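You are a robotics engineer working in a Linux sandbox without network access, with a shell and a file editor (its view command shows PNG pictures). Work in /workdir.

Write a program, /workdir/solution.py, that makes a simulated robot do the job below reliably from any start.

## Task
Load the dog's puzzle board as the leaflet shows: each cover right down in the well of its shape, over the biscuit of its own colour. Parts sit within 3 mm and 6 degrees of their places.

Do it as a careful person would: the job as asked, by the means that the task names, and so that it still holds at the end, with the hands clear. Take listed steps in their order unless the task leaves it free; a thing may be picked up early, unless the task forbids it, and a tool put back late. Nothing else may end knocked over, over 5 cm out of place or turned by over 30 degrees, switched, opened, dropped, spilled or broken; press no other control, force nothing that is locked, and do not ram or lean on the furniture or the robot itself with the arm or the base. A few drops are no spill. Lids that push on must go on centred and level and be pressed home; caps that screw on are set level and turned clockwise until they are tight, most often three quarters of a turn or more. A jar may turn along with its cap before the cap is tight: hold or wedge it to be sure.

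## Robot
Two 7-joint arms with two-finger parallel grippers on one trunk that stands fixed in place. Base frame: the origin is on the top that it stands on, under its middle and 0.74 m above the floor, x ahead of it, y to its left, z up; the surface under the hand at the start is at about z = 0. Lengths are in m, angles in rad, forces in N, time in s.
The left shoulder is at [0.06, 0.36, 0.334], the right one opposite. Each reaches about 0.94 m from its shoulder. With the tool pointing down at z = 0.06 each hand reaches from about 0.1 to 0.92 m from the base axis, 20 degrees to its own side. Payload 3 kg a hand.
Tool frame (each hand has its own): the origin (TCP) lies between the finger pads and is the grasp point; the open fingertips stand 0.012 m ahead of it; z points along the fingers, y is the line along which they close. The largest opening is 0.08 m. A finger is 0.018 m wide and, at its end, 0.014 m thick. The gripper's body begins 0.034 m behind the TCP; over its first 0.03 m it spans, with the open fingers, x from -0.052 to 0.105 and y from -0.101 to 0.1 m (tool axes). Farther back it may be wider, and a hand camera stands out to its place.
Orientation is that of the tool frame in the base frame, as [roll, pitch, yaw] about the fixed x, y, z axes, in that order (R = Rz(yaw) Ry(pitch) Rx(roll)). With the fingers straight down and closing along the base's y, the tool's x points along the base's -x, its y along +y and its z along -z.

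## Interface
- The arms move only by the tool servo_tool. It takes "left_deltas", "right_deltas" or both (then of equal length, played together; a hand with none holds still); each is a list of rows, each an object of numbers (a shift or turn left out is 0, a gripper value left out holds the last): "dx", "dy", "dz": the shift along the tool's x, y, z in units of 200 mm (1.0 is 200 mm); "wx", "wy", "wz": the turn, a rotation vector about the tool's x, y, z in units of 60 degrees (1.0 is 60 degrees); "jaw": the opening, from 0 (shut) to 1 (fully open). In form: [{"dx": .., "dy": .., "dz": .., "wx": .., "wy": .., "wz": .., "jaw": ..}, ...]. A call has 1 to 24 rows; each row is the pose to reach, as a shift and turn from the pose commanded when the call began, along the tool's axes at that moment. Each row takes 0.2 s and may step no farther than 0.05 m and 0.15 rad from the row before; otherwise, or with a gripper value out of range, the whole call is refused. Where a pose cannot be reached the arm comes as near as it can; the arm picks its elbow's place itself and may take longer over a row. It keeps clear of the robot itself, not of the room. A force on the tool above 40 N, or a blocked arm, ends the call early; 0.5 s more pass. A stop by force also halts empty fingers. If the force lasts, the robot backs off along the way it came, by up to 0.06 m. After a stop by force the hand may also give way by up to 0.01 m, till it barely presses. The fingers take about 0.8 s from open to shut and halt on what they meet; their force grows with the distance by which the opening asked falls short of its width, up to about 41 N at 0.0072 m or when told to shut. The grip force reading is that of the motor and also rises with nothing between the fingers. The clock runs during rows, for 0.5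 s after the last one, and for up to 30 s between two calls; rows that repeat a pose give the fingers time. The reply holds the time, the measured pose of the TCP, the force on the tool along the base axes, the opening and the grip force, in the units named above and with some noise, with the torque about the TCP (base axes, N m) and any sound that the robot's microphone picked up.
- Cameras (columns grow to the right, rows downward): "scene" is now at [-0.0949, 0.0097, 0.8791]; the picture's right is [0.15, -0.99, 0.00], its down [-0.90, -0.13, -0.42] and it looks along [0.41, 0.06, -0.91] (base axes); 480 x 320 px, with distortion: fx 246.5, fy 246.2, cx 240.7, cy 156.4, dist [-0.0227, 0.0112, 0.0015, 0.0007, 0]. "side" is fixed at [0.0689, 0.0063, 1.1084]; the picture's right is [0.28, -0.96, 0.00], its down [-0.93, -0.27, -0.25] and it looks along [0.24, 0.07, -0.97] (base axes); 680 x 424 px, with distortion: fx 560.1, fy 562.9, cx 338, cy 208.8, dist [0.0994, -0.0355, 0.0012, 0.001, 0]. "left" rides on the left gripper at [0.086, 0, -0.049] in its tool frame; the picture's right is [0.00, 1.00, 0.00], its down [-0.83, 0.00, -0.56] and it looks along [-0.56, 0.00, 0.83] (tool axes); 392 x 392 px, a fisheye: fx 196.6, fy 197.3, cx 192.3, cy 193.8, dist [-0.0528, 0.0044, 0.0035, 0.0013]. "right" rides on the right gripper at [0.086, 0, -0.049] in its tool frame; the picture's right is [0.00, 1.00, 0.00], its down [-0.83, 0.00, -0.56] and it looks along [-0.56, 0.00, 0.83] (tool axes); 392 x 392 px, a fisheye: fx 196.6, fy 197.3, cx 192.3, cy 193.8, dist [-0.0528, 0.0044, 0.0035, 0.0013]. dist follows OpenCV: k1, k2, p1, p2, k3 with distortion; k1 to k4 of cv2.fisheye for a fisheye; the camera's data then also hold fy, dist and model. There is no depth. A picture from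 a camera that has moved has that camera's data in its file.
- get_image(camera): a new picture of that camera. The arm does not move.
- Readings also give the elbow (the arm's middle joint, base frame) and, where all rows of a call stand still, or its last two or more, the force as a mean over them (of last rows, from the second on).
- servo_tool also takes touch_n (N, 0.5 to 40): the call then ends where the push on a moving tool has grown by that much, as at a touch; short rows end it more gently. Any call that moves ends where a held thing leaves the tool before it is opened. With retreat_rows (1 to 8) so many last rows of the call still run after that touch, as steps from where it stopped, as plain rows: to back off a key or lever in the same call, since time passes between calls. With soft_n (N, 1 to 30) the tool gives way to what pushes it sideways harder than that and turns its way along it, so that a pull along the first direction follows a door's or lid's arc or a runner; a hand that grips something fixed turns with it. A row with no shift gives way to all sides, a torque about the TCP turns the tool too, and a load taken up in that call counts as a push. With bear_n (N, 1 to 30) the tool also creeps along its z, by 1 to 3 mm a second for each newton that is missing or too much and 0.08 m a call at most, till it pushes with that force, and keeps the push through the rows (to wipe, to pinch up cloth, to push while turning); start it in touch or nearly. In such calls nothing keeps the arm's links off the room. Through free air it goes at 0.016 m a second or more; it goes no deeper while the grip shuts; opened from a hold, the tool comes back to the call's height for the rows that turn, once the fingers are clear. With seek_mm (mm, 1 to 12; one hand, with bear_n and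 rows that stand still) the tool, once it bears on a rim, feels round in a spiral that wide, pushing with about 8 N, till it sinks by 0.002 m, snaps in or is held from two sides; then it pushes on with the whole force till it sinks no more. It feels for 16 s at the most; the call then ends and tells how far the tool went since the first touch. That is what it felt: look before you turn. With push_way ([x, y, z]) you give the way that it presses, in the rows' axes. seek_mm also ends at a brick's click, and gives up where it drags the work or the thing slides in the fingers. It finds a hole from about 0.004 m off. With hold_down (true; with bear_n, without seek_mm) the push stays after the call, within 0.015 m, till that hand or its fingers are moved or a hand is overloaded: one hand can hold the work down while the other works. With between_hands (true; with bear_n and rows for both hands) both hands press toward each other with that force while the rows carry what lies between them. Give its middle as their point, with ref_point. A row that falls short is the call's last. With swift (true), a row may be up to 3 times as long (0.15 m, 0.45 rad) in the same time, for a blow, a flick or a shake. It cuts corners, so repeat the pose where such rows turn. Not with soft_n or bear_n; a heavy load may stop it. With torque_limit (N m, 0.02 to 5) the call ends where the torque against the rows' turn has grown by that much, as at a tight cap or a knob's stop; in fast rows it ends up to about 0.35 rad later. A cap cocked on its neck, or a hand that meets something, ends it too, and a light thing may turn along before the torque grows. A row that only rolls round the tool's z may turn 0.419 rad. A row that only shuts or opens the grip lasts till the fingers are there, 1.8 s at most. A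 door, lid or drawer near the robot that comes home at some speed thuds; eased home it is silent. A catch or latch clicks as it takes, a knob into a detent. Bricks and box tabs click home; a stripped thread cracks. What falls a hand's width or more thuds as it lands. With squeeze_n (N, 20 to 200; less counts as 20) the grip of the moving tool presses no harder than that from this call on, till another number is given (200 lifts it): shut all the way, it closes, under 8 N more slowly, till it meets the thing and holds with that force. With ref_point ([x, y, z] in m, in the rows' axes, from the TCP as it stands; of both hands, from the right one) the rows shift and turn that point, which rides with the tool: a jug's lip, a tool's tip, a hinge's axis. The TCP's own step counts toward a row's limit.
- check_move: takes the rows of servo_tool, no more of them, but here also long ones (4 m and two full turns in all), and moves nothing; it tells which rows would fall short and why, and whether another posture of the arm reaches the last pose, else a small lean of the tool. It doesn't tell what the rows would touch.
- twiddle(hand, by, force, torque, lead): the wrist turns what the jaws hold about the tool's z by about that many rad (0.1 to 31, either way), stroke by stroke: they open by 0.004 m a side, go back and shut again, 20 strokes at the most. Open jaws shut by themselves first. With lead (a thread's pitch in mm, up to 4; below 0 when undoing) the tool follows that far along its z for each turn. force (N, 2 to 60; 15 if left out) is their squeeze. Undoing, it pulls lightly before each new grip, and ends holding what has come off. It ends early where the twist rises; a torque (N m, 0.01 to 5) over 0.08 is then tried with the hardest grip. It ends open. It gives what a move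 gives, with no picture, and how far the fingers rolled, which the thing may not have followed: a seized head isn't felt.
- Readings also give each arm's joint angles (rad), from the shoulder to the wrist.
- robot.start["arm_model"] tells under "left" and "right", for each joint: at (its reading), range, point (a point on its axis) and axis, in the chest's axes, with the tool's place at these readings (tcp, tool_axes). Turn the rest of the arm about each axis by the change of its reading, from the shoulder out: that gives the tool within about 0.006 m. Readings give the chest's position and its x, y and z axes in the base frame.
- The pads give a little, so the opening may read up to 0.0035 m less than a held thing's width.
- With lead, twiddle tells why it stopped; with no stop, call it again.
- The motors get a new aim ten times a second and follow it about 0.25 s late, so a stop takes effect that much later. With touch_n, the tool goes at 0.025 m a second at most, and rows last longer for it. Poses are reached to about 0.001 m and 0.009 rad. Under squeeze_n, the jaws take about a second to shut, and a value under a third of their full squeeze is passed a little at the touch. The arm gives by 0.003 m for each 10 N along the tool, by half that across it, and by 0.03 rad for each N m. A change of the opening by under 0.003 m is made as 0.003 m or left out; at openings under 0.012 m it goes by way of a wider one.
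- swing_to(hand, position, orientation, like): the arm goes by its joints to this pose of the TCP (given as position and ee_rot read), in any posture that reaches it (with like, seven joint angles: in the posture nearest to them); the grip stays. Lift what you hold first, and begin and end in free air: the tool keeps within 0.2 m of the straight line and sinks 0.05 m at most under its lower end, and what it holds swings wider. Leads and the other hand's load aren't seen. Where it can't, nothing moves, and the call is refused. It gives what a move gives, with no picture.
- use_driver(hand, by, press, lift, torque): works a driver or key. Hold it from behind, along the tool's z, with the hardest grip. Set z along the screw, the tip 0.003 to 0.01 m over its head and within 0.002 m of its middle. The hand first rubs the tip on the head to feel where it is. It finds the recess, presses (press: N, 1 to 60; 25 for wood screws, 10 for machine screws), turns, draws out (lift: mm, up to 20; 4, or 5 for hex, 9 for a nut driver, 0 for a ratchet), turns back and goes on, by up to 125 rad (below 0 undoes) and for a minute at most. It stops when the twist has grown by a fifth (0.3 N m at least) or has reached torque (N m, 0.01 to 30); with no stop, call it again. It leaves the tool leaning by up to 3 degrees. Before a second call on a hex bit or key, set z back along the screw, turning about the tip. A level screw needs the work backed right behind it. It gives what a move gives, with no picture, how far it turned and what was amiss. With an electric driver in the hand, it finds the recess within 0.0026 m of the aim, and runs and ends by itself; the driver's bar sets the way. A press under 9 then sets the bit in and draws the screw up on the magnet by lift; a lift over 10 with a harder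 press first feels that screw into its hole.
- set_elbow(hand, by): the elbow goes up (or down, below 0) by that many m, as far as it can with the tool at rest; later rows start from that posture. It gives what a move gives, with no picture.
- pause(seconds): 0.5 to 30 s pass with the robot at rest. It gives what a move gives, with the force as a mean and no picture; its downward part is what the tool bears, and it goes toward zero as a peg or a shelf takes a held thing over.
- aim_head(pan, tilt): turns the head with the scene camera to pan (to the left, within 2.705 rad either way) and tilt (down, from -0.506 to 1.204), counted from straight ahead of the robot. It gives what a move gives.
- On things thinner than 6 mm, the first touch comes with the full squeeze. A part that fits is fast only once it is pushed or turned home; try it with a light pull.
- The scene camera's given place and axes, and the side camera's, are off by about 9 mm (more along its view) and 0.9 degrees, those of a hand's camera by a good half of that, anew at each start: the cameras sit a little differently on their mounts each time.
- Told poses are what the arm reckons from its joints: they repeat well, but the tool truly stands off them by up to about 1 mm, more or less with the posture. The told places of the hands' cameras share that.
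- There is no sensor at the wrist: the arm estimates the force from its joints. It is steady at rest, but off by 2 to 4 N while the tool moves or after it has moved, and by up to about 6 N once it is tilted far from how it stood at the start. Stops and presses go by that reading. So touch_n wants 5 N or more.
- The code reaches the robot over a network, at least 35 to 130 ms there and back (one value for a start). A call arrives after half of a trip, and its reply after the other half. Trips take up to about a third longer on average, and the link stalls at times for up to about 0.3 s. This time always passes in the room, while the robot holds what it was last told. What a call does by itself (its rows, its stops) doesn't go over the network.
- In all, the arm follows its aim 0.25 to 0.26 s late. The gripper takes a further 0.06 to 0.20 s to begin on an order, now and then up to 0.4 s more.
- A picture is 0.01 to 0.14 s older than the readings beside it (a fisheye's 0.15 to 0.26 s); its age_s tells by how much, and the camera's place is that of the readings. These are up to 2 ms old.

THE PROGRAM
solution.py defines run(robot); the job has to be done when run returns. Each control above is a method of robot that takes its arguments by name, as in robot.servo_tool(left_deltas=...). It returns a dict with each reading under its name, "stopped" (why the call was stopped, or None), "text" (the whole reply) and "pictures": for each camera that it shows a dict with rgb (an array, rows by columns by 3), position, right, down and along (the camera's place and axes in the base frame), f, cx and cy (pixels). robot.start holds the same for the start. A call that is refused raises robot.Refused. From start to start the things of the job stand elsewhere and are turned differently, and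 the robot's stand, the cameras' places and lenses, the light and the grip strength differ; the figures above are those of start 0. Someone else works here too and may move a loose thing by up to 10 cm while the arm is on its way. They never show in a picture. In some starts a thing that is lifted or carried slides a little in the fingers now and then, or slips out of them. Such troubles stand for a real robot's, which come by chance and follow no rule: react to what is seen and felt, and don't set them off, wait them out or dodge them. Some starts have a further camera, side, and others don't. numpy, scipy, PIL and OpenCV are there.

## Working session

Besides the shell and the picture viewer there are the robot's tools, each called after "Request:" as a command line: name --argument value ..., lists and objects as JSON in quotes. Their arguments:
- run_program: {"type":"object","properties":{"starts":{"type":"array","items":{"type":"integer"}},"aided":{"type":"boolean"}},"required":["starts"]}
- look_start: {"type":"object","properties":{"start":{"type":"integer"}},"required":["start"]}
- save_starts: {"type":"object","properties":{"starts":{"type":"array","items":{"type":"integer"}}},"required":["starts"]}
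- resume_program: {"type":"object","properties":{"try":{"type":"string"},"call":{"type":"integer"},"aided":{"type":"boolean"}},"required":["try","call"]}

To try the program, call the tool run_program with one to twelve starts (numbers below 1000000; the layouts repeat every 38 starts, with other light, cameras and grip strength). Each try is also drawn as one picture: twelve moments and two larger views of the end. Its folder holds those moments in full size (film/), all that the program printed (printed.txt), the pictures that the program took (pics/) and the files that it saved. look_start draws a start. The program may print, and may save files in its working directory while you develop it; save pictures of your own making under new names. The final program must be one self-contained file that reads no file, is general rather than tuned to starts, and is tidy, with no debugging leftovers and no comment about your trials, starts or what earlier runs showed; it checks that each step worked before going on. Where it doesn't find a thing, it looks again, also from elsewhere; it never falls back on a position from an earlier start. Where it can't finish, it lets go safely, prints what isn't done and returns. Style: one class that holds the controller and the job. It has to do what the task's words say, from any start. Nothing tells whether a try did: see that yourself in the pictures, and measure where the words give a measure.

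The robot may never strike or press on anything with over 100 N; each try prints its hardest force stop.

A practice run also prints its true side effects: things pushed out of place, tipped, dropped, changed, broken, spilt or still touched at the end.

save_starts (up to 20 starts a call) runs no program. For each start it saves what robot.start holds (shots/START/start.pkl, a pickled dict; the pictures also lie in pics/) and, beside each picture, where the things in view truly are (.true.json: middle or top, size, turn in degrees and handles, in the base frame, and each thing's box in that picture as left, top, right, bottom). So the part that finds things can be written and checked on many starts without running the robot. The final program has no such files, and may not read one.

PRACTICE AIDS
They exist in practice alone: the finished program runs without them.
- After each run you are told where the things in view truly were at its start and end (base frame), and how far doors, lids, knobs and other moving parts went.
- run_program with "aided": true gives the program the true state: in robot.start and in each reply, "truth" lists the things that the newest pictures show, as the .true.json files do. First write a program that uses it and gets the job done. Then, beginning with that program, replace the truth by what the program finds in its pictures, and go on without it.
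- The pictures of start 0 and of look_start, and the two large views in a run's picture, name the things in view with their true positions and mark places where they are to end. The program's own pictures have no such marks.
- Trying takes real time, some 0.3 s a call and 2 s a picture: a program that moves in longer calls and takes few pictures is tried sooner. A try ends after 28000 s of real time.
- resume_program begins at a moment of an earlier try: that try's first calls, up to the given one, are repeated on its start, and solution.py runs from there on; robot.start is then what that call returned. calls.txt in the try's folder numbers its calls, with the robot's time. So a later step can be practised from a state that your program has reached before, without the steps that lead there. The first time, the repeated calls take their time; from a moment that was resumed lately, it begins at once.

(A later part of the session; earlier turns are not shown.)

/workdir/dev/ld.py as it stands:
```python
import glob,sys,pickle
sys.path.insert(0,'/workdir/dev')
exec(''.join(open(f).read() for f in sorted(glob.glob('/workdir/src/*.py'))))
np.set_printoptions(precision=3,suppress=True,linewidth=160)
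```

```bash
cd /workdir && cat src/e_job.py src/g_steps.py
```

```text
# ---------------------------------------------------------------- the job

JOINT_MARGINS = 0.05, 0.03, 0.05, 0.03, 0.08, 0.03, 0.08
FULL_OPENING = 0.08
HOVER = 0.05
CARRY_STEP, SWING_ROOM = 0.06, 0.012
EASY = 3.0
TIPPED = 0.9
SQUEEZE = 20


class PuzzleLoader:
    """Finds the board and its parts, and loads the parts one by one."""

    def __init__(self, robot):
        self.robot = robot
        self.state = robot.start
        self.limits = np.array(robot.start["arm_model"]["right"]["range"]) + np.outer(JOINT_MARGINS, (1, -1))
        self.troubles = RuntimeError, ValueError, cv2.error, robot.Refused
        self.aim = {hand: self.tool(hand) for hand in HANDS}
        self.mounts = {camera: np.eye(4) for camera in MOUNT_SPREAD}
        self.parts = [new_part(colour, kind) for kind in ("biscuit", "cover") for colour in WELLS]
        self.board = None
        self.room = []
        self.held = None
        self.lift = UP * HOVER
        self.chance = np.random.default_rng(0)

    # ------------------------------------------------------------ readings and plain moves

    def tool(self, hand):
        rotation = Rotation.from_euler("xyz", self.state[hand + "_ee_rot"])
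        return frame(self.state[hand + "_position"], rotation.as_matrix())

    def angles(self, hand):
        return np.array(self.state[hand + "_joint angles"])

    def opening(self, hand):
        return self.state[hand + "_opening"]

    def rows(self, hand, pose, step):
        """Rows for a straight move from the commanded pose."""
        change = np.linalg.inv(self.aim[hand]) @ pose
        shift, spin = change[:3, 3], Rotation.from_matrix(change[:3, :3]).as_rotvec()
        count = int(np.clip(np.ceil(max(np.linalg.norm(shift) / step, np.linalg.norm(spin) / 0.12)), 1, 24))
        whole = np.r_[shift / 0.2, spin / (np.pi / 3)]
        return [dict(zip(("dx", "dy", "dz", "wx", "wy", "wz"), (whole * row / count).tolist()))
                for row in range(1, count + 1)]

    def move(self, hand, pose, step=0.02, **options):
        """Go straight to a pose; tell whether the move ran to its end."""
        self.state = self.robot.servo_tool(**{hand + "_deltas": self.rows(hand, pose, step)}, **options)
        self.aim[hand] = self.tool(hand) if self.state["stopped"] else pose
        self.check_hold()
        return not self.state["stopped"]

    def can_move(self, hand, pose):
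        return "fall short" not in self.robot.check_move(**{hand + "_deltas": self.rows(hand, pose, 0.02)})["text"]

    def swing(self, hand, angles):
        pose = arm_shape(hand, angles)[0]
        self.state = self.robot.swing_to(hand=hand, position=pose[:3, 3].tolist(), like=angles.tolist(),
                                         orientation=Rotation.from_matrix(pose[:3, :3]).as_euler("xyz").tolist())
        self.aim[hand] = self.tool(hand) if self.state["stopped"] else pose
        self.check_hold()
        if self.state["stopped"]:
            raise RuntimeError(f"the {hand} arm was stopped: {self.state['stopped']}")

    def set_jaws(self, hand, opening, **options):
        self.state = self.robot.servo_tool(**{hand + "_deltas": [{"jaw": min(1.0, opening / FULL_OPENING)}]}, **options)

    def check_hold(self):
        held = self.held
        if held and "left the tool" in (self.state["stopped"] or ""):
            self.state = dict(self.robot.pause(seconds=1), stopped=self.state["stopped"])
        if held and self.opening(held.hand) < 0.008:
            self.held = None
            self.lose(held.part, self.tool(held.hand))
            raise RuntimeError(f"the {held.part.name} slipped out of the fingers")

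    # ------------------------------------------------------------ planning

    def obstacles(self, *without):
        seen = [part for part in self.parts if part.pose is not None and not any(part is one for one in without)]
        blocks = room_blocks(*self.room) + [block(self.board, *BOARD_HALF, 0, BOARD_TOP)]
        return blocks + [one for part in seen for one in part_blocks(part, part.pose)]

    def on_board(self, part, pose):
        return pose is not None and (abs(middle_of(part, np.linalg.inv(self.board) @ pose)[:2]) < BOARD_HALF).all()

    def by_board(self, part):
        """Whether a part is so near the board that it may lean on it."""
        return (abs(middle_of(part, np.linalg.inv(self.board) @ part.pose)[:2]) - part.size < BOARD_HALF).all()

    def sunk(self, part, pose):
        """Whether the fingers have to reach into a well to hold a part at this pose."""
        return not part.cover and self.on_board(part, pose) and middle_of(part, pose)[2] < BOARD_TOP

    def open_hand(self, part, pose, grip):
        """The balls that have to stay clear when the open hand is round a part."""
        return GRIPPER_BALLS / 1000 if self.sunk(part, pose) else hand_balls(grip.opening)

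    def grips(self, part, pose):
        """The ways to hold a part that suit how and where it lies."""
        if self.sunk(part, pose):
            return top_grips(part, pose, apply(self.board, np.vstack([along_edges(rim, 0.0005)[0] for rim in RIMS])))
        return tipped_grips(part, pose) if tilt(pose) > TIPPED else plain_grips(part.cover)

    def posture(self, hand, pose, balls, blocks, near=None, budget=np.inf):
        """The best clear posture for a pose, and its cost; None if there is none."""
        options = postures(hand, pose, self.limits)
        cost = strain(options, self.limits)
        if near is not None:
            cost = cost + 3 * ((options - near) ** 2).sum(1)
        order = np.argsort(cost)[:np.count_nonzero(cost < budget)]
        for batch in (order[:1], order[1:250:6]):
            clear = batch[arm_gaps(hand, options[batch], balls, blocks).min(1) > 0] if len(batch) else batch
            if len(clear):
                return SimpleNamespace(angles=options[clear[0]], cost=cost[clear[0]])
        return None

    def approach(self, hand, pose, balls, blocks, budget, overhung=False):
        """A posture from which the hand can go straight down, or else along its fingers, to a pose; or None."""
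        low = self.posture(hand, pose, balls, blocks, budget=budget)
        along = pose[:3, 2] * HOVER / min(pose[2, 2], -0.3)
        for extra, lift in enumerate([along] if overhung else [UP * HOVER, along]) if low else ():
            if lift is not along or hand_room(frame(np.outer((0.3, 0.6), lift)) @ pose, balls, blocks).min() > 0:
                high = self.posture(hand, frame(lift) @ pose, balls, blocks, near=low.angles, budget=budget - extra)
                if high:
                    return SimpleNamespace(angles=high.angles, lift=lift, cost=max(low.cost, high.cost) + extra)
        return None

    def seats(self, part):
        """The poses in which a part sits rightly on the board."""
        count = 6 if part.sides == ROUND else part.sides
        return np.array([self.board @ part.seat @ flat(0, 0, 2 * np.pi * k / count) for k in range(count)])

    def plan(self, part, source, targets, blocks, budget, tolls=0.0, grips=None):
        """The cheapest hand, grip and target with which to take a part from source to one of the targets."""
        ways = 1.5 * np.linalg.norm((targets - source)[:, :2, 3], axis=1) + tolls
        order = np.argsort(ways)[:np.count_nonzero(ways < budget)]
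        if not len(order):
            return None
        best, targets, ways = None, targets[order], ways[order]
        final, tipped = self.on_board(part, targets[0]), tilt(source) > TIPPED
        for grip in self.grips(part, source) if grips is None else grips:
            if grip.cost + ways[0] > budget or (final and grip.drop is None):
                continue
            tool = source @ grip.pose
            taking, leaving = (self.open_hand(part, pose, grip) for pose in (source, targets[0]))
            if hand_room(tool, taking, blocks) < 0:
                continue
            free = hand_room(targets @ grip.pose, leaving, blocks) > 0
            failed = [hand for hand, old in part.failures if np.linalg.norm((tool - old) * (1, 1, 1, 40)) < 0.7]
            for hand in [hand for hand in HANDS if hand not in failed and free.any()]:
                start = self.approach(hand, tool, taking, blocks, budget - grip.cost - ways[0], tipped and part.cover)
                for target, way in zip(targets[free], ways[free]) if start else ():
                    cost = grip.cost + start.cost + way
                    end = cost < budget and self.approach(hand, target @ grip.pose, leaving, blocks, budget - cost)
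                    if end and (cost := cost + end.cost + 0.15 * np.linalg.norm(start.angles - end.angles)) < budget:
                        budget = cost - 0.3
                        best = SimpleNamespace(cost=cost, part=part, source=source, hand=hand, grip=grip,
                                               start=start, end=end, target=target, final=final)
        return best

    def free_spots(self, part, blocks, shunned=np.eye(4), by=0.0):
        """Places on the bench, some way off a shunned pose, to set a part down; the nearest and roomiest first."""
        spots = np.array(list(product(np.arange(0.15, 0.6, 0.02), np.arange(-0.54, 0.55, 0.02), [0.0])))
        room = gaps(spots[:, None], np.linalg.norm(part.foot[0]), blocks).min(1)
        cost = np.linalg.norm(spots - part.pose[:3, 3], axis=1) - 4 * np.minimum(room, 0.06)
        free = (room > 0.018) & (gaps(spots[:, None], 0.11, BODY).min(1) > 0)
        free &= np.linalg.norm((spots - shunned[:3, 3])[:, :2], axis=1) > by
        while free.any():
            spot = spots[np.where(free, cost, 9).argmin()]
            free &= np.linalg.norm(spots - spot, axis=1) > 0.055
            yield spot

    def stopovers(self, part, blocks):
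        """Poses in which a part can stand on the bench, and for each the cost of the way on into its well."""
        poses, tolls, leads_on = [], [], False
        for spot in self.free_spots(part, blocks):
            same_spot = np.linalg.norm(spot - part.pose[:3, 3]) < 0.05
            remote = 8 + 8 * np.linalg.norm(spot - self.board[:3, 3]) + 9 * same_spot
            for yaw in heading(part.pose) + np.radians([0, 45, 90, 135]):
                onward = self.plan(part, flat(*spot[:2], yaw), self.seats(part), blocks, 7.5)
                poses += [flat(*spot[:2], yaw), flat(*spot[:2], yaw + np.pi)]
                tolls += [onward.cost if onward else remote] * 2
                leads_on = leads_on or bool(onward)
            if np.count_nonzero(np.array(tolls) < EASY) >= 48:
                break
        return np.reshape(poses, (-1, 4, 4)), np.array(tolls) + (0 if leads_on else np.inf)

    def spins(self, part, spots):
        """A part as it lies, but set on the bench at each of these spots and turned every way."""
        centred = resting(part, part.pose[:3, :3])
        poses = [flat(*spot[:2], yaw) @ centred for spot, yaw in product(spots, np.arange(8) * np.pi / 4)]
        return np.reshape(poses, (-1, 4, 4))

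    def plan_righting(self, part, blocks):
        """Set a tipped part on its foot, or so nearly that it drops onto it; else first lay it handier for that."""
        poses, tolls = self.stopovers(part, blocks)
        axis, leans = unit(np.cross(part.pose[2, :3], UP)), np.array([0.15, 0.35, 0.55])
        poses = np.vstack([poses @ resting(part, Rotation.from_rotvec(axis * lean).as_matrix()) for lean in leans])
        tolls = np.add.outer(3 * leans, tolls).ravel()
        plan = self.plan(part, part.pose, poses, blocks, 14.0, tolls)
        if plan:
            return plan
        lying = self.spins(part, islice(self.free_spots(part, blocks), 9))
        onward = [self.plan(part, pose, poses, blocks, 9.0, tolls) for pose in lying]
        return self.plan(part, part.pose, lying, blocks, 25.0, np.array([one.cost if one else 25 for one in onward]))

    def plan_aside(self, part, shunned, by, grips=None):
        """Put a part on the bench as it lies, some way off a shunned pose."""
        blocks = self.obstacles(part)
        spots = islice(self.free_spots(part, blocks, shunned, by), 20)
        return self.plan(part, part.pose, self.spins(part, spots), blocks, 9.0, grips=grips)

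    def plan_load(self, part, blocks):
        """Straight into the well where that is easy, else by way of a better grip."""
        if self.sunk(part, part.pose):
            return self.plan_aside(part, part.pose, 0.05)
        if tilt(part.pose) > TIPPED:
            return self.plan_righting(part, blocks)
        direct = self.plan(part, part.pose, self.seats(part), blocks, 8.0)
        if direct and direct.cost < EASY + 1:
            return direct
        poses, tolls = self.stopovers(part, blocks)
        return self.plan(part, part.pose, poses, blocks, direct.cost if direct else 25.0, tolls) or direct

    def next_plan(self, part):
        """What to do next to get a part into its well: move it, or first move a part that is in the way."""
        loose = [other for other in self.parts if other is not part and other.pose is not None
                 and not self.in_place(other)]
        seat = self.board @ part.seat
        for other in loose:
            if np.linalg.norm((middle_of(other, other.pose) - seat[:3, 3])[:2]) < other.size + 0.02:
                return self.plan_aside(other, seat, 0.1)
        plan = self.plan_load(part, self.obstacles(part))
        if not plan and not self.sunk(part, part.pose):
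            plan = self.plan_aside(part, part.pose, 0.05, top_grips(part, part.pose))
        if plan and plan.cost < 9:
            return plan
        loose = [other for other in loose if np.linalg.norm((other.pose - part.pose)[:2, 3]) < 0.2]
        ideal = self.plan_load(part, self.obstacles(part, *loose))
        if ideal and (not plan or ideal.cost < plan.cost - 2):
            tool, balls = part.pose @ ideal.grip.pose, hand_balls(ideal.grip.opening)
            for other in loose:
                hems = hand_room(tool, balls, part_blocks(other, other.pose)) < 0
                if hems and (clearing := self.plan_aside(other, part.pose, 0.18)):
                    return clearing
        if not plan and part.failures:
            part.failures.clear()
            return self.next_plan(part)
        return plan

    def in_place(self, part):
        if part.pose is None:
            return False
        seat = self.board @ part.seat
        off = np.linalg.inv(seat) @ nearest_turn(part, part.pose, seat)
        return np.linalg.norm(off[:3, 3]) < 0.0025 and tilt(off) < 0.09 and abs(heading(off)) < 0.07

    def route(self, hand, goal, balls, blocks):
        """Postures that lead to the goal by clear swings."""
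        start = self.angles(hand)
        stops = [start, goal, PARKED]
        for angles, rise in product((start, (start + goal) / 2, goal), (0.02, 0.045, 0.09, 0.16)):
            higher = self.posture(hand, raised(arm_shape(hand, angles)[0], rise), balls, blocks, near=angles)
            stops += [higher.angles] if higher else []
        stops = np.array(stops)
        margins = np.minimum(arm_gaps(hand, stops[:2], balls, blocks).min(0) - 0.002, SWING_ROOM)
        length = np.linalg.norm(stops[:, None] - stops, axis=-1)
        length += 0.1 * (length > 0)
        height = arm_shape(hand, stops)[0][:, 2, 3]

        def reach(here, there):
            """The farthest clear posture on the straight way."""
            way = np.linspace(here, there, 2 + int(np.linalg.norm(there - here) / 0.04))
            blocked = np.flatnonzero((arm_gaps(hand, way, balls, blocks) <= margins).any(1))
            return way[max(blocked[0] - 3, 0)] if len(blocked) else there

        @cache
        def clear(a, b):
            return a == b or np.array_equal(reach(stops[a], stops[b]), stops[b])

        def cost(pair):
            a, b = pair
            return length[0, a] + length[a, b] + length[b, 1] + 5 * max(height[a], height[b], *height[:2])

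        for a, b in sorted(product(range(len(stops)), repeat=2), key=cost):
            if clear(0, a) and clear(b, 1) and clear(a, b):
                return stops[[index for index in dict.fromkeys((0, a, b, 1)) if index > 1] + [1]]
        spreads = self.chance.choice([0.2, 0.5, 1.0], (700, 1))
        aims = stops[self.chance.integers(3, size=len(spreads))] + self.chance.normal(0, spreads, (len(spreads), 7))
        found = winding_route(start, goal, np.clip(aims, *self.limits.T), reach)
        if not found:
            raise RuntimeError(f"the {hand} arm has no clear way")
        return found

    # ------------------------------------------------------------ planned moves

    def travel(self, hand, goal):
        """Swing to a posture, clear of everything, with the other arm out of the way."""
        if goal is not PARKED:
            self.park(other_hand(hand))
        balls, part = hand_balls(self.opening(hand)), self.held and self.held.part
        if part:
            foot = np.vstack([along_edges(part.foot, 0.012)[0], part.foot[::1 + part.sides // 9]])
            rims = apply(self.held.pose, np.vstack([foot, foot + UP * part.plain]))
            balls = np.vstack([balls, np.c_[rims, np.full(len(rims), 0.002)]])
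        here = self.angles(hand)
        for stop in self.route(hand, goal, balls, self.obstacles(part)):
            tools = arm_shape(hand, np.linspace(here, stop, 9))[0]
            length = np.linalg.norm(np.diff(tools[:, :3, 3], axis=0), axis=1).sum()
            count = int(np.ceil(max(*abs(stop - here) * (1, 1, 1, 1, 1, 1, 0.3), length / CARRY_STEP if part else 0)))
            for angles in np.linspace(here, stop, count + 1)[1:-1]:
                with suppress(self.robot.Refused):
                    self.swing(hand, angles)
            self.swing(hand, stop)
            here = stop

    def park(self, hand):
        if np.linalg.norm(self.tool(hand) - arm_shape(hand, PARKED)[0]) > 0.05:
            self.travel(hand, PARKED)

    def point_camera(self, hand, point, height, yaws):
        """Bring a hand's camera to look at a point from above, at the first of these yaws that can be had."""
        balls, blocks = hand_balls(self.opening(hand)), self.obstacles()
        for rise, lean, yaw in product((0, 0.06), (0, 0.4), yaws):
            rotation = turn(2, yaw) @ turn(1, lean) @ DOWN
            pose = frame(point + UP * rise - rotation[:, 2] * height, rotation)
            found = hand_room(pose, balls, blocks) > 0.015 and self.posture(hand, pose, balls, blocks, budget=1.5)
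            if found:
                self.travel(hand, found.angles)
                return True
        return False

    # ------------------------------------------------------------ taking and putting

    def rise(self, hand):
        """Go back up, out from among the things."""
        self.move(hand, frame(self.lift) @ self.aim[hand])

    def descend(self, hand, pose, force):
        """Go down to a pose until something is felt, and felt again if that is early; give the height that is left."""
        left = np.inf
        for _ in range(4):
            self.move(hand, pose, step=0.005, touch_n=force)
            before, left = left, self.tool(hand)[2, 3] - pose[2, 3]
            if left < 0.0042 or before - left < 0.001:
                break
        return left

    def take(self, plan):
        """Look at the part from close by, grip it and lift it. False if it lies otherwise than planned."""
        part, hand, grip, planned = plan.part, plan.hand, plan.grip, plan.source
        self.set_jaws(hand, grip.opening)
        self.travel(hand, plan.start.angles)
        self.lift = plan.start.lift
        self.inspect(hand, part)
        if part.pose is None:
            raise RuntimeError(f"the {part.name} is no longer where it was")
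        part.pose = nearest_turn(part, part.pose, planned)
        change = np.linalg.inv(planned) @ part.pose
        if tilt(change) > TIPPED:
            raise RuntimeError(f"the {part.name} doesn't lie as it seemed to")
        upright_knob = part.cover and max(tilt(planned), tilt(part.pose)) < 0.1
        pose = (frame((part.pose - planned)[:3, 3]) @ planned if upright_knob else part.pose) @ grip.pose
        if (np.linalg.norm(change[:3, 3]) > 0.008 or abs(heading(change)) > 0.2 or tilt(change) > 0.2
                or self.in_place(part)
                or hand_room(pose, self.open_hand(part, part.pose, grip), self.obstacles(part)) < -0.0015):
            return False
        tips = apply(pose, rectangle(FINGER_HALF_WIDTH, grip.opening / 2 + FINGER_THICKNESS, FINGERTIPS))
        pose = raised(pose, max(0.002 - tips[:, 2].min(), 0))
        self.move(hand, frame(0.7 * self.lift) @ pose)
        if not self.can_move(hand, pose):
            raise RuntimeError(f"the {hand} arm can't get down to the {part.name}")
        if self.descend(hand, pose, 10) > 0.003:
            raise RuntimeError(f"the {hand} hand met something above the {part.name}")
        self.set_jaws(hand, 0, squeeze_n=SQUEEZE)
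        if abs(self.opening(hand) + 0.0012 - grip.width) > 0.0012 + grip.give * grip.width:
            self.set_jaws(hand, min(self.opening(hand) + JAW_PLAY, grip.opening))
            raise RuntimeError(f"the fingers didn't close on the {part.name}")
        inside = np.linalg.inv(self.tool(hand)) @ part.pose
        inside[1, 3] -= (inside @ grip.pose)[1, 3]
        if not part.cover and tilt(planned) < TIPPED:
            inside = inside @ flat(0, 0, wrap(np.arctan2(-inside[1, 0], inside[1, 1]), np.pi / 2))
        self.held = SimpleNamespace(hand=hand, part=part, pose=inside, origin=part.pose, start=plan.start)
        self.rise(hand)
        return True

    def release(self):
        """Open the fingers and rise; a part that is nearly upright is taken to settle on its foot."""
        held, self.held = self.held, None
        pose = self.tool(held.hand) @ held.pose
        held.part.pose = levelled(held.part, pose) if tilt(pose) < TIPPED else pose
        play = WELL_PLAY if self.sunk(held.part, held.part.pose) else JAW_PLAY
        self.set_jaws(held.hand, self.opening(held.hand) + play)
        self.rise(held.hand)

    def set_down(self, target):
        """Stand the held part on the bench, below where it hangs."""
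        hand = self.held.hand
        height = (self.aim[hand] @ self.held.pose)[2, 3] - target[2, 3]
        self.descend(hand, frame(-self.lift * (height + 0.002) / self.lift[2]) @ self.aim[hand], 6)
        self.release()

    def insert(self, drop):
        """Line the held part up with its well, and lower it to the floor, or to the drop that its grip leaves."""
        hand, part = self.held.hand, self.held.part
        slack = 0.0035 if part.cover else 0.0025
        for attempt in range(4):
            self.sight(hand, 1 + attempt)
            if part.cover and not self.in_place(self.mate(part)):
                raise RuntimeError(f"the {self.mate(part).name} is not in its pocket")
            seat = nearest_turn(part, self.board @ part.seat, self.tool(hand) @ self.held.pose)
            pose = raised(seat, drop) @ np.linalg.inv(self.held.pose)
            if np.linalg.norm((pose - self.tool(hand))[:2, 3]) > 0.02:
                raise RuntimeError("the board has been moved")
            self.move(hand, raised(pose, 0.024))
            left = self.descend(hand, raised(pose, -0.003), 6) - 0.003
            if left > slack and attempt > 0:
                self.move(hand, self.aim[hand], bear_n=6, seek_mm=3, push_way=(-pose[2, :3]).tolist())
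                left = self.tool(hand)[2, 3] - pose[2, 3]
            if left < slack:
                self.release()
                return
            self.move(hand, raised(pose, HOVER - 0.01))
        raise RuntimeError(f"the {part.name} doesn't go into its well")

    def put(self, plan):
        self.travel(plan.hand, plan.end.angles)
        self.lift = plan.end.lift
        if plan.final:
            self.insert(plan.grip.drop)
        else:
            self.set_down(plan.target)
        self.inspect(plan.hand, plan.part)

    def put_back(self):
        self.travel(self.held.hand, self.held.start.angles)
        self.lift = self.held.start.lift

    def let_go(self):
        """Put back what is still held, and lift both hands clear."""
        if self.held:
            self.attempt(self.put_back)
        if self.held:
            self.set_down(self.held.origin)
        for hand in HANDS:
            if self.tool(hand)[2, 3] < 0.065:
                self.rise(hand)

    # ------------------------------------------------------------ the whole job

    def attempt(self, step, *arguments):
        """Run a step; tell whether it ran without trouble."""
        try:
            step(*arguments)
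        except self.troubles as trouble:
            print(f"Trouble: {trouble}")
            return False
        return True

    def carry(self, plan):
        """Carry a plan out; if its grip is of no use, note that, so that another is tried next."""
        part = plan.part
        part.doubt += 1
        part.failures.append((plan.hand, plan.source @ plan.grip.pose))
        taken = self.take(plan)
        part.failures.pop()
        if taken:
            part.doubt = 0
            self.put(plan)

    def load(self, part):
        """Work on one part until it is seen to be in its place; a cover waits for its biscuit."""
        for _ in range(20):
            if part.pose is None:
                if not (self.attempt(self.overlook) and self.attempt(self.search, part)):
                    return
            elif self.in_place(part) or part.cover and not self.in_place(self.mate(part)):
                return
            elif part.doubt + 2 * self.by_board(part) > 2:
                self.attempt(self.study, part)
            elif plan := self.next_plan(part):
                if not self.attempt(self.carry, plan):
                    self.attempt(self.let_go)
                    self.attempt(self.overlook)
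            elif part.blur > 0:
                part.blur, part.doubt = 0, 3
            else:
                print(f"Trouble: no grip reaches the {part.name}")
                return

    def begin(self, aside):
        """Take both arms out of the way, turn the head if asked to, and survey the bench."""
        for hand in HANDS:
            if self.room:
                self.park(hand)
            else:
                self.move(hand, raised(self.aim[hand], 0.06), step=0.03)
                self.swing(hand, PARKED)
        if aside:
            self.state = self.robot.aim_head(pan=aside / 3, tilt=1.1)
        self.survey(aside)

    def work(self):
        if not any(self.attempt(self.begin, aside) for aside in (0, 0.2, -0.2, 0.5, -0.5)):
            print("Nothing is loaded: the board and the things round it could not be measured.")
            return
        for part in self.parts:
            if part.pose is None:
                self.attempt(self.search, part)
        for _ in range(3):
            for part in self.parts:
                self.attempt(self.load, part)
            self.attempt(self.let_go)
            self.attempt(self.overlook)
            left = [part.name for part in self.parts if not self.in_place(part)]
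            if not left:
                print("The board is loaded.")
                return
        print("Not in place: " + ", ".join(left))


def run(robot):
    PuzzleLoader(robot).work()
```

```bash
cd /workdir && cat src/f_look.py
```

```text
    # ------------------------------------------------------------ looking

    def look(self, camera):
        """A new picture, taken at rest, with the robot as it stood in it."""
        self.state = self.robot.pause(seconds=0.5)
        view = new_view(camera, self.robot.get_image(camera=camera)["pictures"][camera])
        view.boxes, balls = body_boxes(), []
        for hand in HANDS:
            balls.append(np.c_[arm_shape(hand, self.angles(hand))[1], LINK_RADII + 0.008])
            if hand == camera:
                view.boxes += gripper_boxes(self.tool(hand), self.opening(hand))
            else:
                gripper = hand_balls(self.opening(hand))
                balls.append(np.c_[apply(self.tool(hand), gripper[:, :3]), gripper[:, 3] + 0.005])
        view.balls = np.vstack(balls)
        return self.prepare(view)

    def on_bench(self, points):
        """Which points are on the bench, as told by the carton in its corner; before that is found, near its middle."""
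        x, y = points[..., 0], points[..., 1]
        if not self.room:
            return (x > 0) & (x < 0.4) & (abs(y) < 0.5)
        corner = self.room[1][:2, 3] + (0.1, 0.2)
        return (x > -0.05) & (x < corner[0]) & (y < corner[1]) & (y > corner[1] - 1.28)

    def prepare(self, view):
        """Work out, by what is known now, where a picture was taken from and where it shows the bench."""
        view.pose = view.told @ self.mounts[view.camera]
        view.ways = view.rays @ view.pose[:3, :3].T
        ground = on_level(view.pose[:3, 3], view.ways, 0)
        view.depth = depth_of(view, view.boxes + (room_boxes(*self.room) if self.room else []), view.balls)
        view.depth[view.depth > np.linalg.norm(ground - view.pose[:3, 3], axis=-1)] = 9
        view.bench = (view.depth > 8) & self.on_bench(ground)
        if self.board is not None:
            board = box(self.board, (*np.negative(BOARD_HALF), 0), (*BOARD_HALF, BOARD_TOP))
            view.bench |= depth_of(view, [board]) < np.minimum(view.depth, 8)
        view.colours = colour_maps(view)
        return view

    def where(self, part):
        """The pose of a part, also while it is held; None if it is not known or is under a cover."""
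        if self.held and self.held.part is part:
            return self.tool(self.held.hand) @ self.held.pose
        return None if self.covered(part) else part.pose

    def covered(self, part):
        return not part.cover and self.in_place(part) and self.in_place(self.mate(part))

    def mate(self, part):
        """The cover of a biscuit, or the biscuit of a cover."""
        return next(other for other in self.parts if other.colour == part.colour and other is not part)

    def behind_parts(self, view, depth, parts):
        """A depth picture to which these parts are added."""
        for part in parts:
            pose = self.where(part)
            if pose is not None and ahead(view, pose):
                mask = silhouette(view, part, pose, self.floor(part, pose))
                distance = np.linalg.norm(apply(pose, part.corners) - view.pose[:3, 3], axis=1).min()
                depth = np.where(cv2.dilate(mask, np.ones((3, 3))), np.minimum(depth, distance), depth)
        return depth

    def floor(self, part, pose):
        """The height under which the board hides a part that stands in a well."""
        return (BOARD_TOP if part.cover else WELL_FLOOR) * self.on_board(part, pose)

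    def evidence(self, view, part):
        """For each pixel: 1 if it shows this part's colour, -1 if it shows something else, 0 if it can't tell."""
        others = [other for other in self.parts if other is not part]
        alike = [other for other in others if other.colour == part.colour or {other.colour, part.colour} == GREYS]
        free = np.full(view.depth.shape, np.float32(9))
        evidence = (2 * view.colours[part.colour] - 1) * view.bench * (self.behind_parts(view, free, alike) > 8)
        return np.where(self.behind_parts(view, free, others) > 8, evidence, np.maximum(evidence, 0)).astype(np.float32)

    def guesses(self, view, part, evidence):
        """Where the part may stand, going by the patches of its colour that are about its size."""
        _, _, stats, middles = cv2.connectedComponentsWithStats((evidence > 0).astype(np.uint8))
        eye, found = view.pose[:3, 3], []
        for area, (column, row) in zip(stats[1:, cv2.CC_STAT_AREA], middles[1:].round().astype(int)):
            way = view.ways[row, column]
            pixels = (view.lens[1] / np.linalg.norm(on_level(eye, way, 0.02) - eye)) ** 2
            size = area / (pixels * (0.0036 if part.cover else 0.0008))
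            if area > 5 and 0.2 < size < 3:
                found += [(abs(np.log(size)), pose) for pose in self.stands(part, eye, way)]
        return [pose for _, pose in sorted(found, key=lambda one: one[0])[:6]]

    def stands(self, part, eye, way):
        """The poses, on the bench, on the board or in a well, in which a part's middle lies on this line of sight."""
        for level in (0, BOARD_TOP, part.seat[2, 3]):
            pose = flat(*on_level(eye, way, level + part.middle[2])[:2], 0, level)
            place = (np.linalg.inv(self.board) @ pose)[:2, 3]
            from_well = min(np.linalg.norm(place - well[:2]) for well in WELLS.values())
            if level == (0 if (abs(place) > BOARD_HALF).any() else part.seat[2, 3] if from_well < 0.012 else BOARD_TOP):
                yield pose

    def fit_part(self, view, part, pose, evidence, askew=False):
        """Fit a part's edges from a guess; its merit is nil unless enough of them show and its colour bears it out."""
        tipped = tilt(pose) > TIPPED
        play = 0.006 if askew else 0.001 * (tipped and part.cover)
        spread = np.array([0.003, 0.003, 0, 0, 0, 0.15 if tipped else 0.08]) + play * np.array([0.4, 0.4, 1, 20, 20, 4])
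        depth = self.behind_parts(view, view.depth, [other for other in self.parts if other is not part])
        fit = fit_thing(view, part, self.board, depth, pose, spread)
        said = votes(view, part, fit.pose, evidence)
        borne_out = fit.hits > 25 and np.maximum(said, said * (0.2 if tipped else 1)).sum() > 0
        fit.merit = borne_out * (fit.share - 0.06 * askew)
        return fit

    def match_part(self, view, part, pose, evidence, yaws=None):
        yaws = np.arange(0, 2 * np.pi / part.sides, 0.25) if yaws is None else yaws
        return match(view, part, pose, yaws, evidence, self.floor(part, pose))

    def other_guesses(self, view, part, pose, evidence):
        """The ways in which a part that shows about here may stand or lie."""
        eye, standing, lying = view.pose[:3, 3], [], []
        for stand in self.stands(part, eye, middle_of(part, pose) - eye):
            standing.append(self.match_part(view, part, stand, evidence))
            for rotation, yaw in product(part.tipped, np.arange(8 if part.cover else 4) * np.pi / 4):
                guess = stand @ flat(0, 0, yaw) @ resting(part, rotation)
                lying.append(self.match_part(view, part, guess, evidence, (-0.26, 0, 0.26)))
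        return [found.pose for found in standing + sorted(lying, key=lambda one: -one.overlap)[:6]]

    def recognise(self, view, part, guesses, evidence, odd):
        """The exact pose of a part that is thought to be near these poses, or None; odd, it need not be level."""
        fits = [self.fit_part(view, part, pose, evidence) for pose in guesses]
        troubled = not self.in_place(part) and part.blur > 0 and (part.last is not None or len(part.failures) > 1)
        if odd and (troubled or max(fit.merit for fit in fits) < 0.6):
            others = self.other_guesses(view, part, guesses[-1], evidence)
            fits += [self.fit_part(view, part, pose, evidence) for pose in others]
        for level in [fit.pose for fit in fits if odd and fit.merit and tilt(fit.pose) < 0.01]:
            askew = self.fit_part(view, part, raised(level, 0.003), evidence, True)
            sinks = min(level[2, 3], part.seat[2, 3]) - apply(askew.pose, part.foot)[:, 2].min()
            if tilt(askew.pose) > 0.12 and sinks < 0.002:
                fits.append(askew)
        best = max(fits, key=lambda fit: fit.merit + 0.03 * (fit is fits[0]))
        return best.pose if best.merit > 0.42 else None

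    def locate(self, view, part):
        """Look for a part wherever its colour shows, unless it is known better; forget a place that is seen empty."""
        evidence = self.evidence(view, part)
        if part.pose is not None and ahead(view, part.pose):
            said = votes(view, part, part.pose, evidence)
            if said.sum() > 0 and blur(view, part.pose) > part.blur:
                return
            if len(said) > 60 and said.mean() < -0.8 and blur(view, part.pose) < (0.005 if part.cover else 0.002):
                self.lose(part, part.pose)
        if self.in_place(part):
            return
        tried = [self.match_part(view, part, pose, evidence) for pose in self.guesses(view, part, evidence)]
        least, roughest = (0.5 if part.cover else 0.7, 0.008) if part.pose is None else (0.85, 0.003)
        for found in sorted(tried, key=lambda one: -one.overlap):
            pose, rough = found.pose, blur(view, found.pose)
            odd = part.last is not None and rough < 0.002
            if found.overlap < (0.45 if odd else 0.6) or found.shown < least or rough > roughest:
                continue
            if rough < 0.002:
                pose = self.recognise(view, part, [pose], evidence, odd)
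            if pose is not None:
                moved = part.pose is None or np.linalg.norm((pose - part.pose)[:3, 3]) > 0.008 + 5 * rough
                if moved or rough < part.blur:
                    part.pose, part.blur = pose, rough
                return
        if part.pose is None:
            part.unseen &= (sample(evidence, project(view, SPOTS)) > -0.9) | (blur(view, frame(SPOTS)) > 0.002)

    def lose(self, part, near):
        """Note that a part has to be looked for anew, first near this pose."""
        part.pose, part.blur, part.doubt = None, np.inf, max(part.doubt, 1)
        part.last, part.unseen = near[:3, 3], np.ones(len(SPOTS), bool)

    def notice(self, view, but=None):
        """Update all parts that stand in a picture, the covers first."""
        for part in self.parts[::-1]:
            maybe_covered = not part.cover and self.in_place(part) and self.mate(part).pose is None
            if part is not but and not self.covered(part) and not maybe_covered:
                self.locate(view, part)

    def inspect(self, hand, part):
        """Find the exact pose of the part under a hand, or that it is not there."""
        view = self.look(hand)
        if self.on_board(part, part.pose):
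            self.track_board(view)
        self.notice(view, but=part)
        evidence = self.evidence(view, part)
        rough = self.match_part(view, part, part.pose, evidence).pose
        guesses = [part.pose, self.match_part(view, part, rough, evidence).pose]
        part.pose, part.blur = self.recognise(view, part, guesses, evidence, True), blur(view, part.pose)
        if part.pose is None:
            self.lose(part, guesses[0])
            self.locate(view, part)
        return view

    def sight(self, hand, doubt):
        """Measure, in one picture, how the held part sits in the fingers and where the board is."""
        view, held, tool = self.look(hand), self.held, self.tool(hand)
        fit = fit_thing(view, held.part, self.board, view.depth, tool @ held.pose, doubt * held.part.slide, tool)
        if fit.share > 0.42:
            held.pose = np.linalg.inv(tool) @ fit.pose
        if not self.track_board(view):
            raise RuntimeError("the board is not where it was")
        self.notice(view, but=held.part)

    def track_board(self, view):
        """Fit the board anew, and move what stands on it along; False if it is not seen."""
        depth = self.behind_parts(view, view.depth, self.parts)
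        fit = fit_board(view, depth, self.board, 5, 1e-5)
        if fit.share < 0.65 and (guess := find_board(view)) is not None:
            fit = fit_board(view, depth, guess, 8, 1e-5)
        if fit.share < 0.65 or fit.hits < 30:
            return False
        board = flat(*fit.pose[:2, 3], heading(fit.pose))
        for part in self.parts:
            if self.on_board(part, part.pose):
                part.pose = board @ np.linalg.inv(self.board) @ part.pose
        self.board = board
        return True

    def overlook(self):
        """Look over the whole bench with the head's camera, with both arms out of the way."""
        for hand in HANDS:
            self.park(hand)
        view = self.look("scene")
        self.track_board(view)
        self.notice(view)

    def look_at(self, point, height, yaws):
        """A picture of a point by the nearer hand that can take one; None if neither can."""
        for hand in HANDS if point[1] > 0 else HANDS[::-1]:
            if self.point_camera(hand, point, height, yaws):
                return self.look(hand)
        return None

    def study(self, part):
        """Find out how a part lies, however that is, from pictures taken from three sides."""
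        near, part.doubt = middle_of(part, part.pose), 0
        views = [self.look_at(near, 0.11, yaw + np.array([0, 0.3, -0.3, np.pi])) for yaw in (0, 1.4, -1.4)]
        views, others = [view for view in views if view], [other for other in self.parts if other is not part]
        evidences = [self.evidence(view, part) for view in views]
        for view in views:
            view.depth = self.behind_parts(view, view.depth, others)
        guesses = [part.pose, *tumbled(views, evidences, part, near)] if len(views) > 1 else []
        fits = [fit_from_all(views, part, self.board, pose) for pose in guesses]
        fits = [fit for fit in fits if fit.share > 0.45 and shows_colour(views, evidences, part, fit.pose)]
        if not fits:
            raise RuntimeError(f"it can't be made out how the {part.name} lies")
        part.pose, part.blur = plainest(part, max(fits, key=lambda fit: fit.share).pose), 0

    def search(self, part):
        """Look for a part with the hands' cameras, first near where it was last."""
        part.unseen &= self.on_bench(SPOTS) & (gaps(SPOTS[:, None], 0.02, BODY + room_blocks(*self.room)).min(1) > 0)
        ways = np.linalg.norm(SPOTS - (self.board[:3, 3] / 2 if part.last is None else part.last), axis=1)
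        while part.pose is None and part.unseen.any():
            spot = SPOTS[np.where(part.unseen, ways, 9).argmin()]
            part.unseen &= np.linalg.norm(SPOTS - spot, axis=1) > 0.05
            if view := self.look_at(spot, 0.16, (0, 0.8, -0.8, np.pi, 1.6, -1.6)):
                self.notice(view)
        if part.pose is None:
            part.unseen[:] = True
            raise RuntimeError(f"the {part.name} is nowhere to be seen")

    def find_room(self, view):
        """Find the leaflet behind the board, and a carton to either side of it."""
        known, self.room = self.room, []
        view, self.room, found = self.prepare(view), known, []
        for thing, aside in zip(new_room(), (0, 0.45, -0.45)):
            whole = cv2.morphologyEx(np.float32(view.colours[thing.colour] > 0.5), cv2.MORPH_CLOSE, np.ones((15, 15)))
            evidence = (2 * whole * (view.colours["red"] < 0.5) - 1) * (view.depth > 8)
            guess = flat(*self.board[:2, 3] + (0.22, aside), -np.pi / 2)
            rough = match(view, thing, guess, np.radians([0, -5, 5, -10, 10]), evidence)
            if rough.overlap < 0.55:
                raise RuntimeError(f"the {thing.name} is not seen")
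            spread = (0.006, 0.006, 0, 0, 0, 0.03)
            found.append(fit_thing(view, thing, self.board, view.depth, rough.pose, spread).pose)
            paint(view.depth, outlines(view, thing, found[-1]), 0.5)
        self.room = found

    def survey(self, aside):
        """Find the board, the room and the parts, and learn from the board how the cameras sit."""
        overview = self.look("scene")
        fits = board_in(overview, find_board(overview), 3)
        if not fits:
            raise RuntimeError("the board is not seen")
        self.board, self.mounts = fit_mounts(fits, flat(*fits[0].pose[:2, 3], heading(fits[0].pose)))
        self.find_room(overview)
        for hand, (height, yaw) in product(HANDS, ((0.17, 0.0), (0.1, 0.9), (0.1, -0.9))):
            yaws = yaw + aside + np.array([0, 0.3, -0.3, np.pi, 1.6, -1.6])
            if self.point_camera(hand, self.board[:3, 3] + UP * BOARD_TOP, height, yaws):
                view = self.look(hand)
                fits += board_in(view, find_board(view) if len(fits) == 1 else self.board, 12)
                self.board, self.mounts = fit_mounts(fits, self.board)
                if len(fits) == 2:
                    self.find_room(overview)
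        self.find_room(overview)
        cameras = [fit.view.camera for fit in fits]
        worst = max(np.median(abs(misses(self.prepare(fit.view), fit.marks, self.board))) for fit in fits)
        if min(map(cameras.count, HANDS)) < 2 or worst > 0.8:
            raise RuntimeError("the pictures of the board don't agree")
        for fit in fits:
            self.notice(fit.view)
```

```bash
cd /workdir && cat dev/y2.py && cat dev/ed.py && cat dev/sum.sh && cat dev/wrap_run.py && wc -l dev/wrap*.py
```

```text
exec(open('/workdir/dev/ld.py').read())
import time
from truth import layout
def world(s):
    d=pickle.load(open(f'/workdir/shots/{s}/start.pkl','rb')); T=layout(s)
    j=PuzzleLoader(SimpleNamespace(start=d,Refused=KeyError)); P=lambda t:flat(t[0],t[1],t[3],t[2])
    T.setdefault('leads',T.get('toys',0)+np.array([.005,-.89,0,.087])); T.setdefault('toys',T['leads']-np.array([.005,-.89,0,.087]))
    j.board=P(T['board']); j.room=[P(T['leaflet'])@flat(0,-.0885,0),P(T['toys']),P(T['leads'])]
    for p in j.parts:
        k=tuple(p.name.split()); p.pose=P(T[k]) if k in T else flat(.214,-.603,1.745)
    j.cur={h:PARKED for h in HANDS}; j.op={h:.08 for h in HANDS}
    j.angles=lambda h:j.cur[h]; j.opening=lambda h:j.op[h]; j.tool=lambda h:arm_shape(h,j.cur[h])[0]; j.swings=0; j.low=[]
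    def swing(h,q):
        j.low.append(hand_gaps(arm_shape(h,np.linspace(j.cur[h],q,12))[0],hand_balls(j.op[h]),j.obstacles(j.held and j.held.part))[:,:-6].min()); j.cur[h]=q; j.swings+=1
    j.swing=swing
    return j
RRT=[0]; _w=winding_route
def winding_route(*a): RRT[0]+=1; return _w(*a)
def simulate(j):
    out=[]; j.steps=0; j.worst=(0,'')
    for p in j.parts:
      for n in range(6):
        if p.pose is None or j.in_place(p): break
        pl=j.next_plan(p)
        if not pl: out.append('noplan '+p.name); break
        h=pl.hand; g=pl.grip
        try:
            j.op[h]=g.opening; j.travel(h,pl.start.angles); j.op[h]=g.width
            j.held=SimpleNamespace(hand=h,part=pl.part,pose=np.linalg.inv(g.pose)); j.travel(h,pl.end.angles); j.held=None
        except RuntimeError as e: out.append(f'{pl.part.name} c{pl.cost:.1f} held={bool(j.held)} {e}'); j.held=None; pl.part.failures.append((h,pl.source@g.pose)); continue
        pl.part.pose=pl.target; j.steps+=1
        if pl.final: j.worst=max(j.worst,(round(float(pl.end.cost+g.cost),1),p.name))
      if p.pose is not None and not j.in_place(p): out.append('NOT PLACED '+p.name)
    return out
if __name__=='__main__':
    for s in map(int,sys.argv[1:]):
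        j=world(s); RRT[0]=0; t0=time.time(); o=simulate(j); print(s,f'{time.time()-t0:.0f}s steps {j.steps} worst {j.worst} swings {j.swings} rrt {RRT[0]} low {1000*min(j.low):.0f}',*o,flush=True)
def sub(p,*pairs):
    s=open(p).read()
    for a,b in zip(pairs[::2],pairs[1::2]):
        assert s.count(a)==1,(p,a,s.count(a)); s=s.replace(a,b)
    open(p,'w').write(s)
def between(p,a,b,new):
    s=open(p).read(); i=s.index(a); j=s.index(b,i) if b else len(s); open(p,'w').write(s[:i]+new+s[j:])
for d in "$@"; do echo "== $d: $(tail -1 $d/dev.txt)"; grep -E "STUDY|ODD|NOT SEEN|Trouble|SEARCH|STOP|REFUSED|SOUND|TRUTH|SEEK|posture off|missing \['|Error|ok=False" $d/dev.txt | cut -c1-140
python - $d <<'P'
import re,sys
t=open(sys.argv[1]+'/dev.txt').read()
E=[[float(x) for x in m.split()] for m in re.findall(r'SEAT.*true \[(.*?)\]',t)]
S=[float(x) for x in re.findall(r'inspect.*share (0\.\d+)',t)]; H=[float(x) for x in re.findall(r'sight \[.*?\] (0\.\d+)',t)]; B=[float(x) for x in re.findall(r'board \[.*?\] ([01]\.\d+)',t)]
if E: print('   seats',len(E),'max xy %.1f z %.1f yaw %.1f'%(max((e[0]**2+e[1]**2)**.5 for e in E),max(abs(e[2]) for e in E),max(abs(e[3]) for e in E)),'sights',t.count(' sight '),'detours',t.count('final=False'),'min shares',min(S),min(H),min(B),'None',t.count('] None'))
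P
done
def run(robot):
    import contextlib, io
    spy=Spy(robot); t0=time.process_time(); out=io.StringIO()
    try:
        with contextlib.redirect_stdout(out):
            job=Dev(spy); spy.job=job
            try: job.work()
            except Exception: traceback.print_exc(file=out)
    finally:
        pickle.dump(spy.log,open('log.pkl','wb')); open('dev.txt','w').write(out.getvalue())
        print('\n'.join([l[:150] for l in out.getvalue().split('\n') if l and l[0] not in ' ['][-8:]))
        print('cpu',round(time.process_time()-t0),'calls',spy.n,'pics',len(spy.log))
   77 dev/wrap.py
   20 dev/wrap_drop.py
   22 dev/wrap_foot.py
   21 dev/wrap_force.py
   12 dev/wrap_run.py
   17 dev/wrap_stage.py
   10 dev/wrap_stage2.py
   12 dev/wrap_stage3.py
   21 dev/wrap_truth.py
   33 dev/wrap_vis.py
   19 dev/wrap_well.py
  264 total
```

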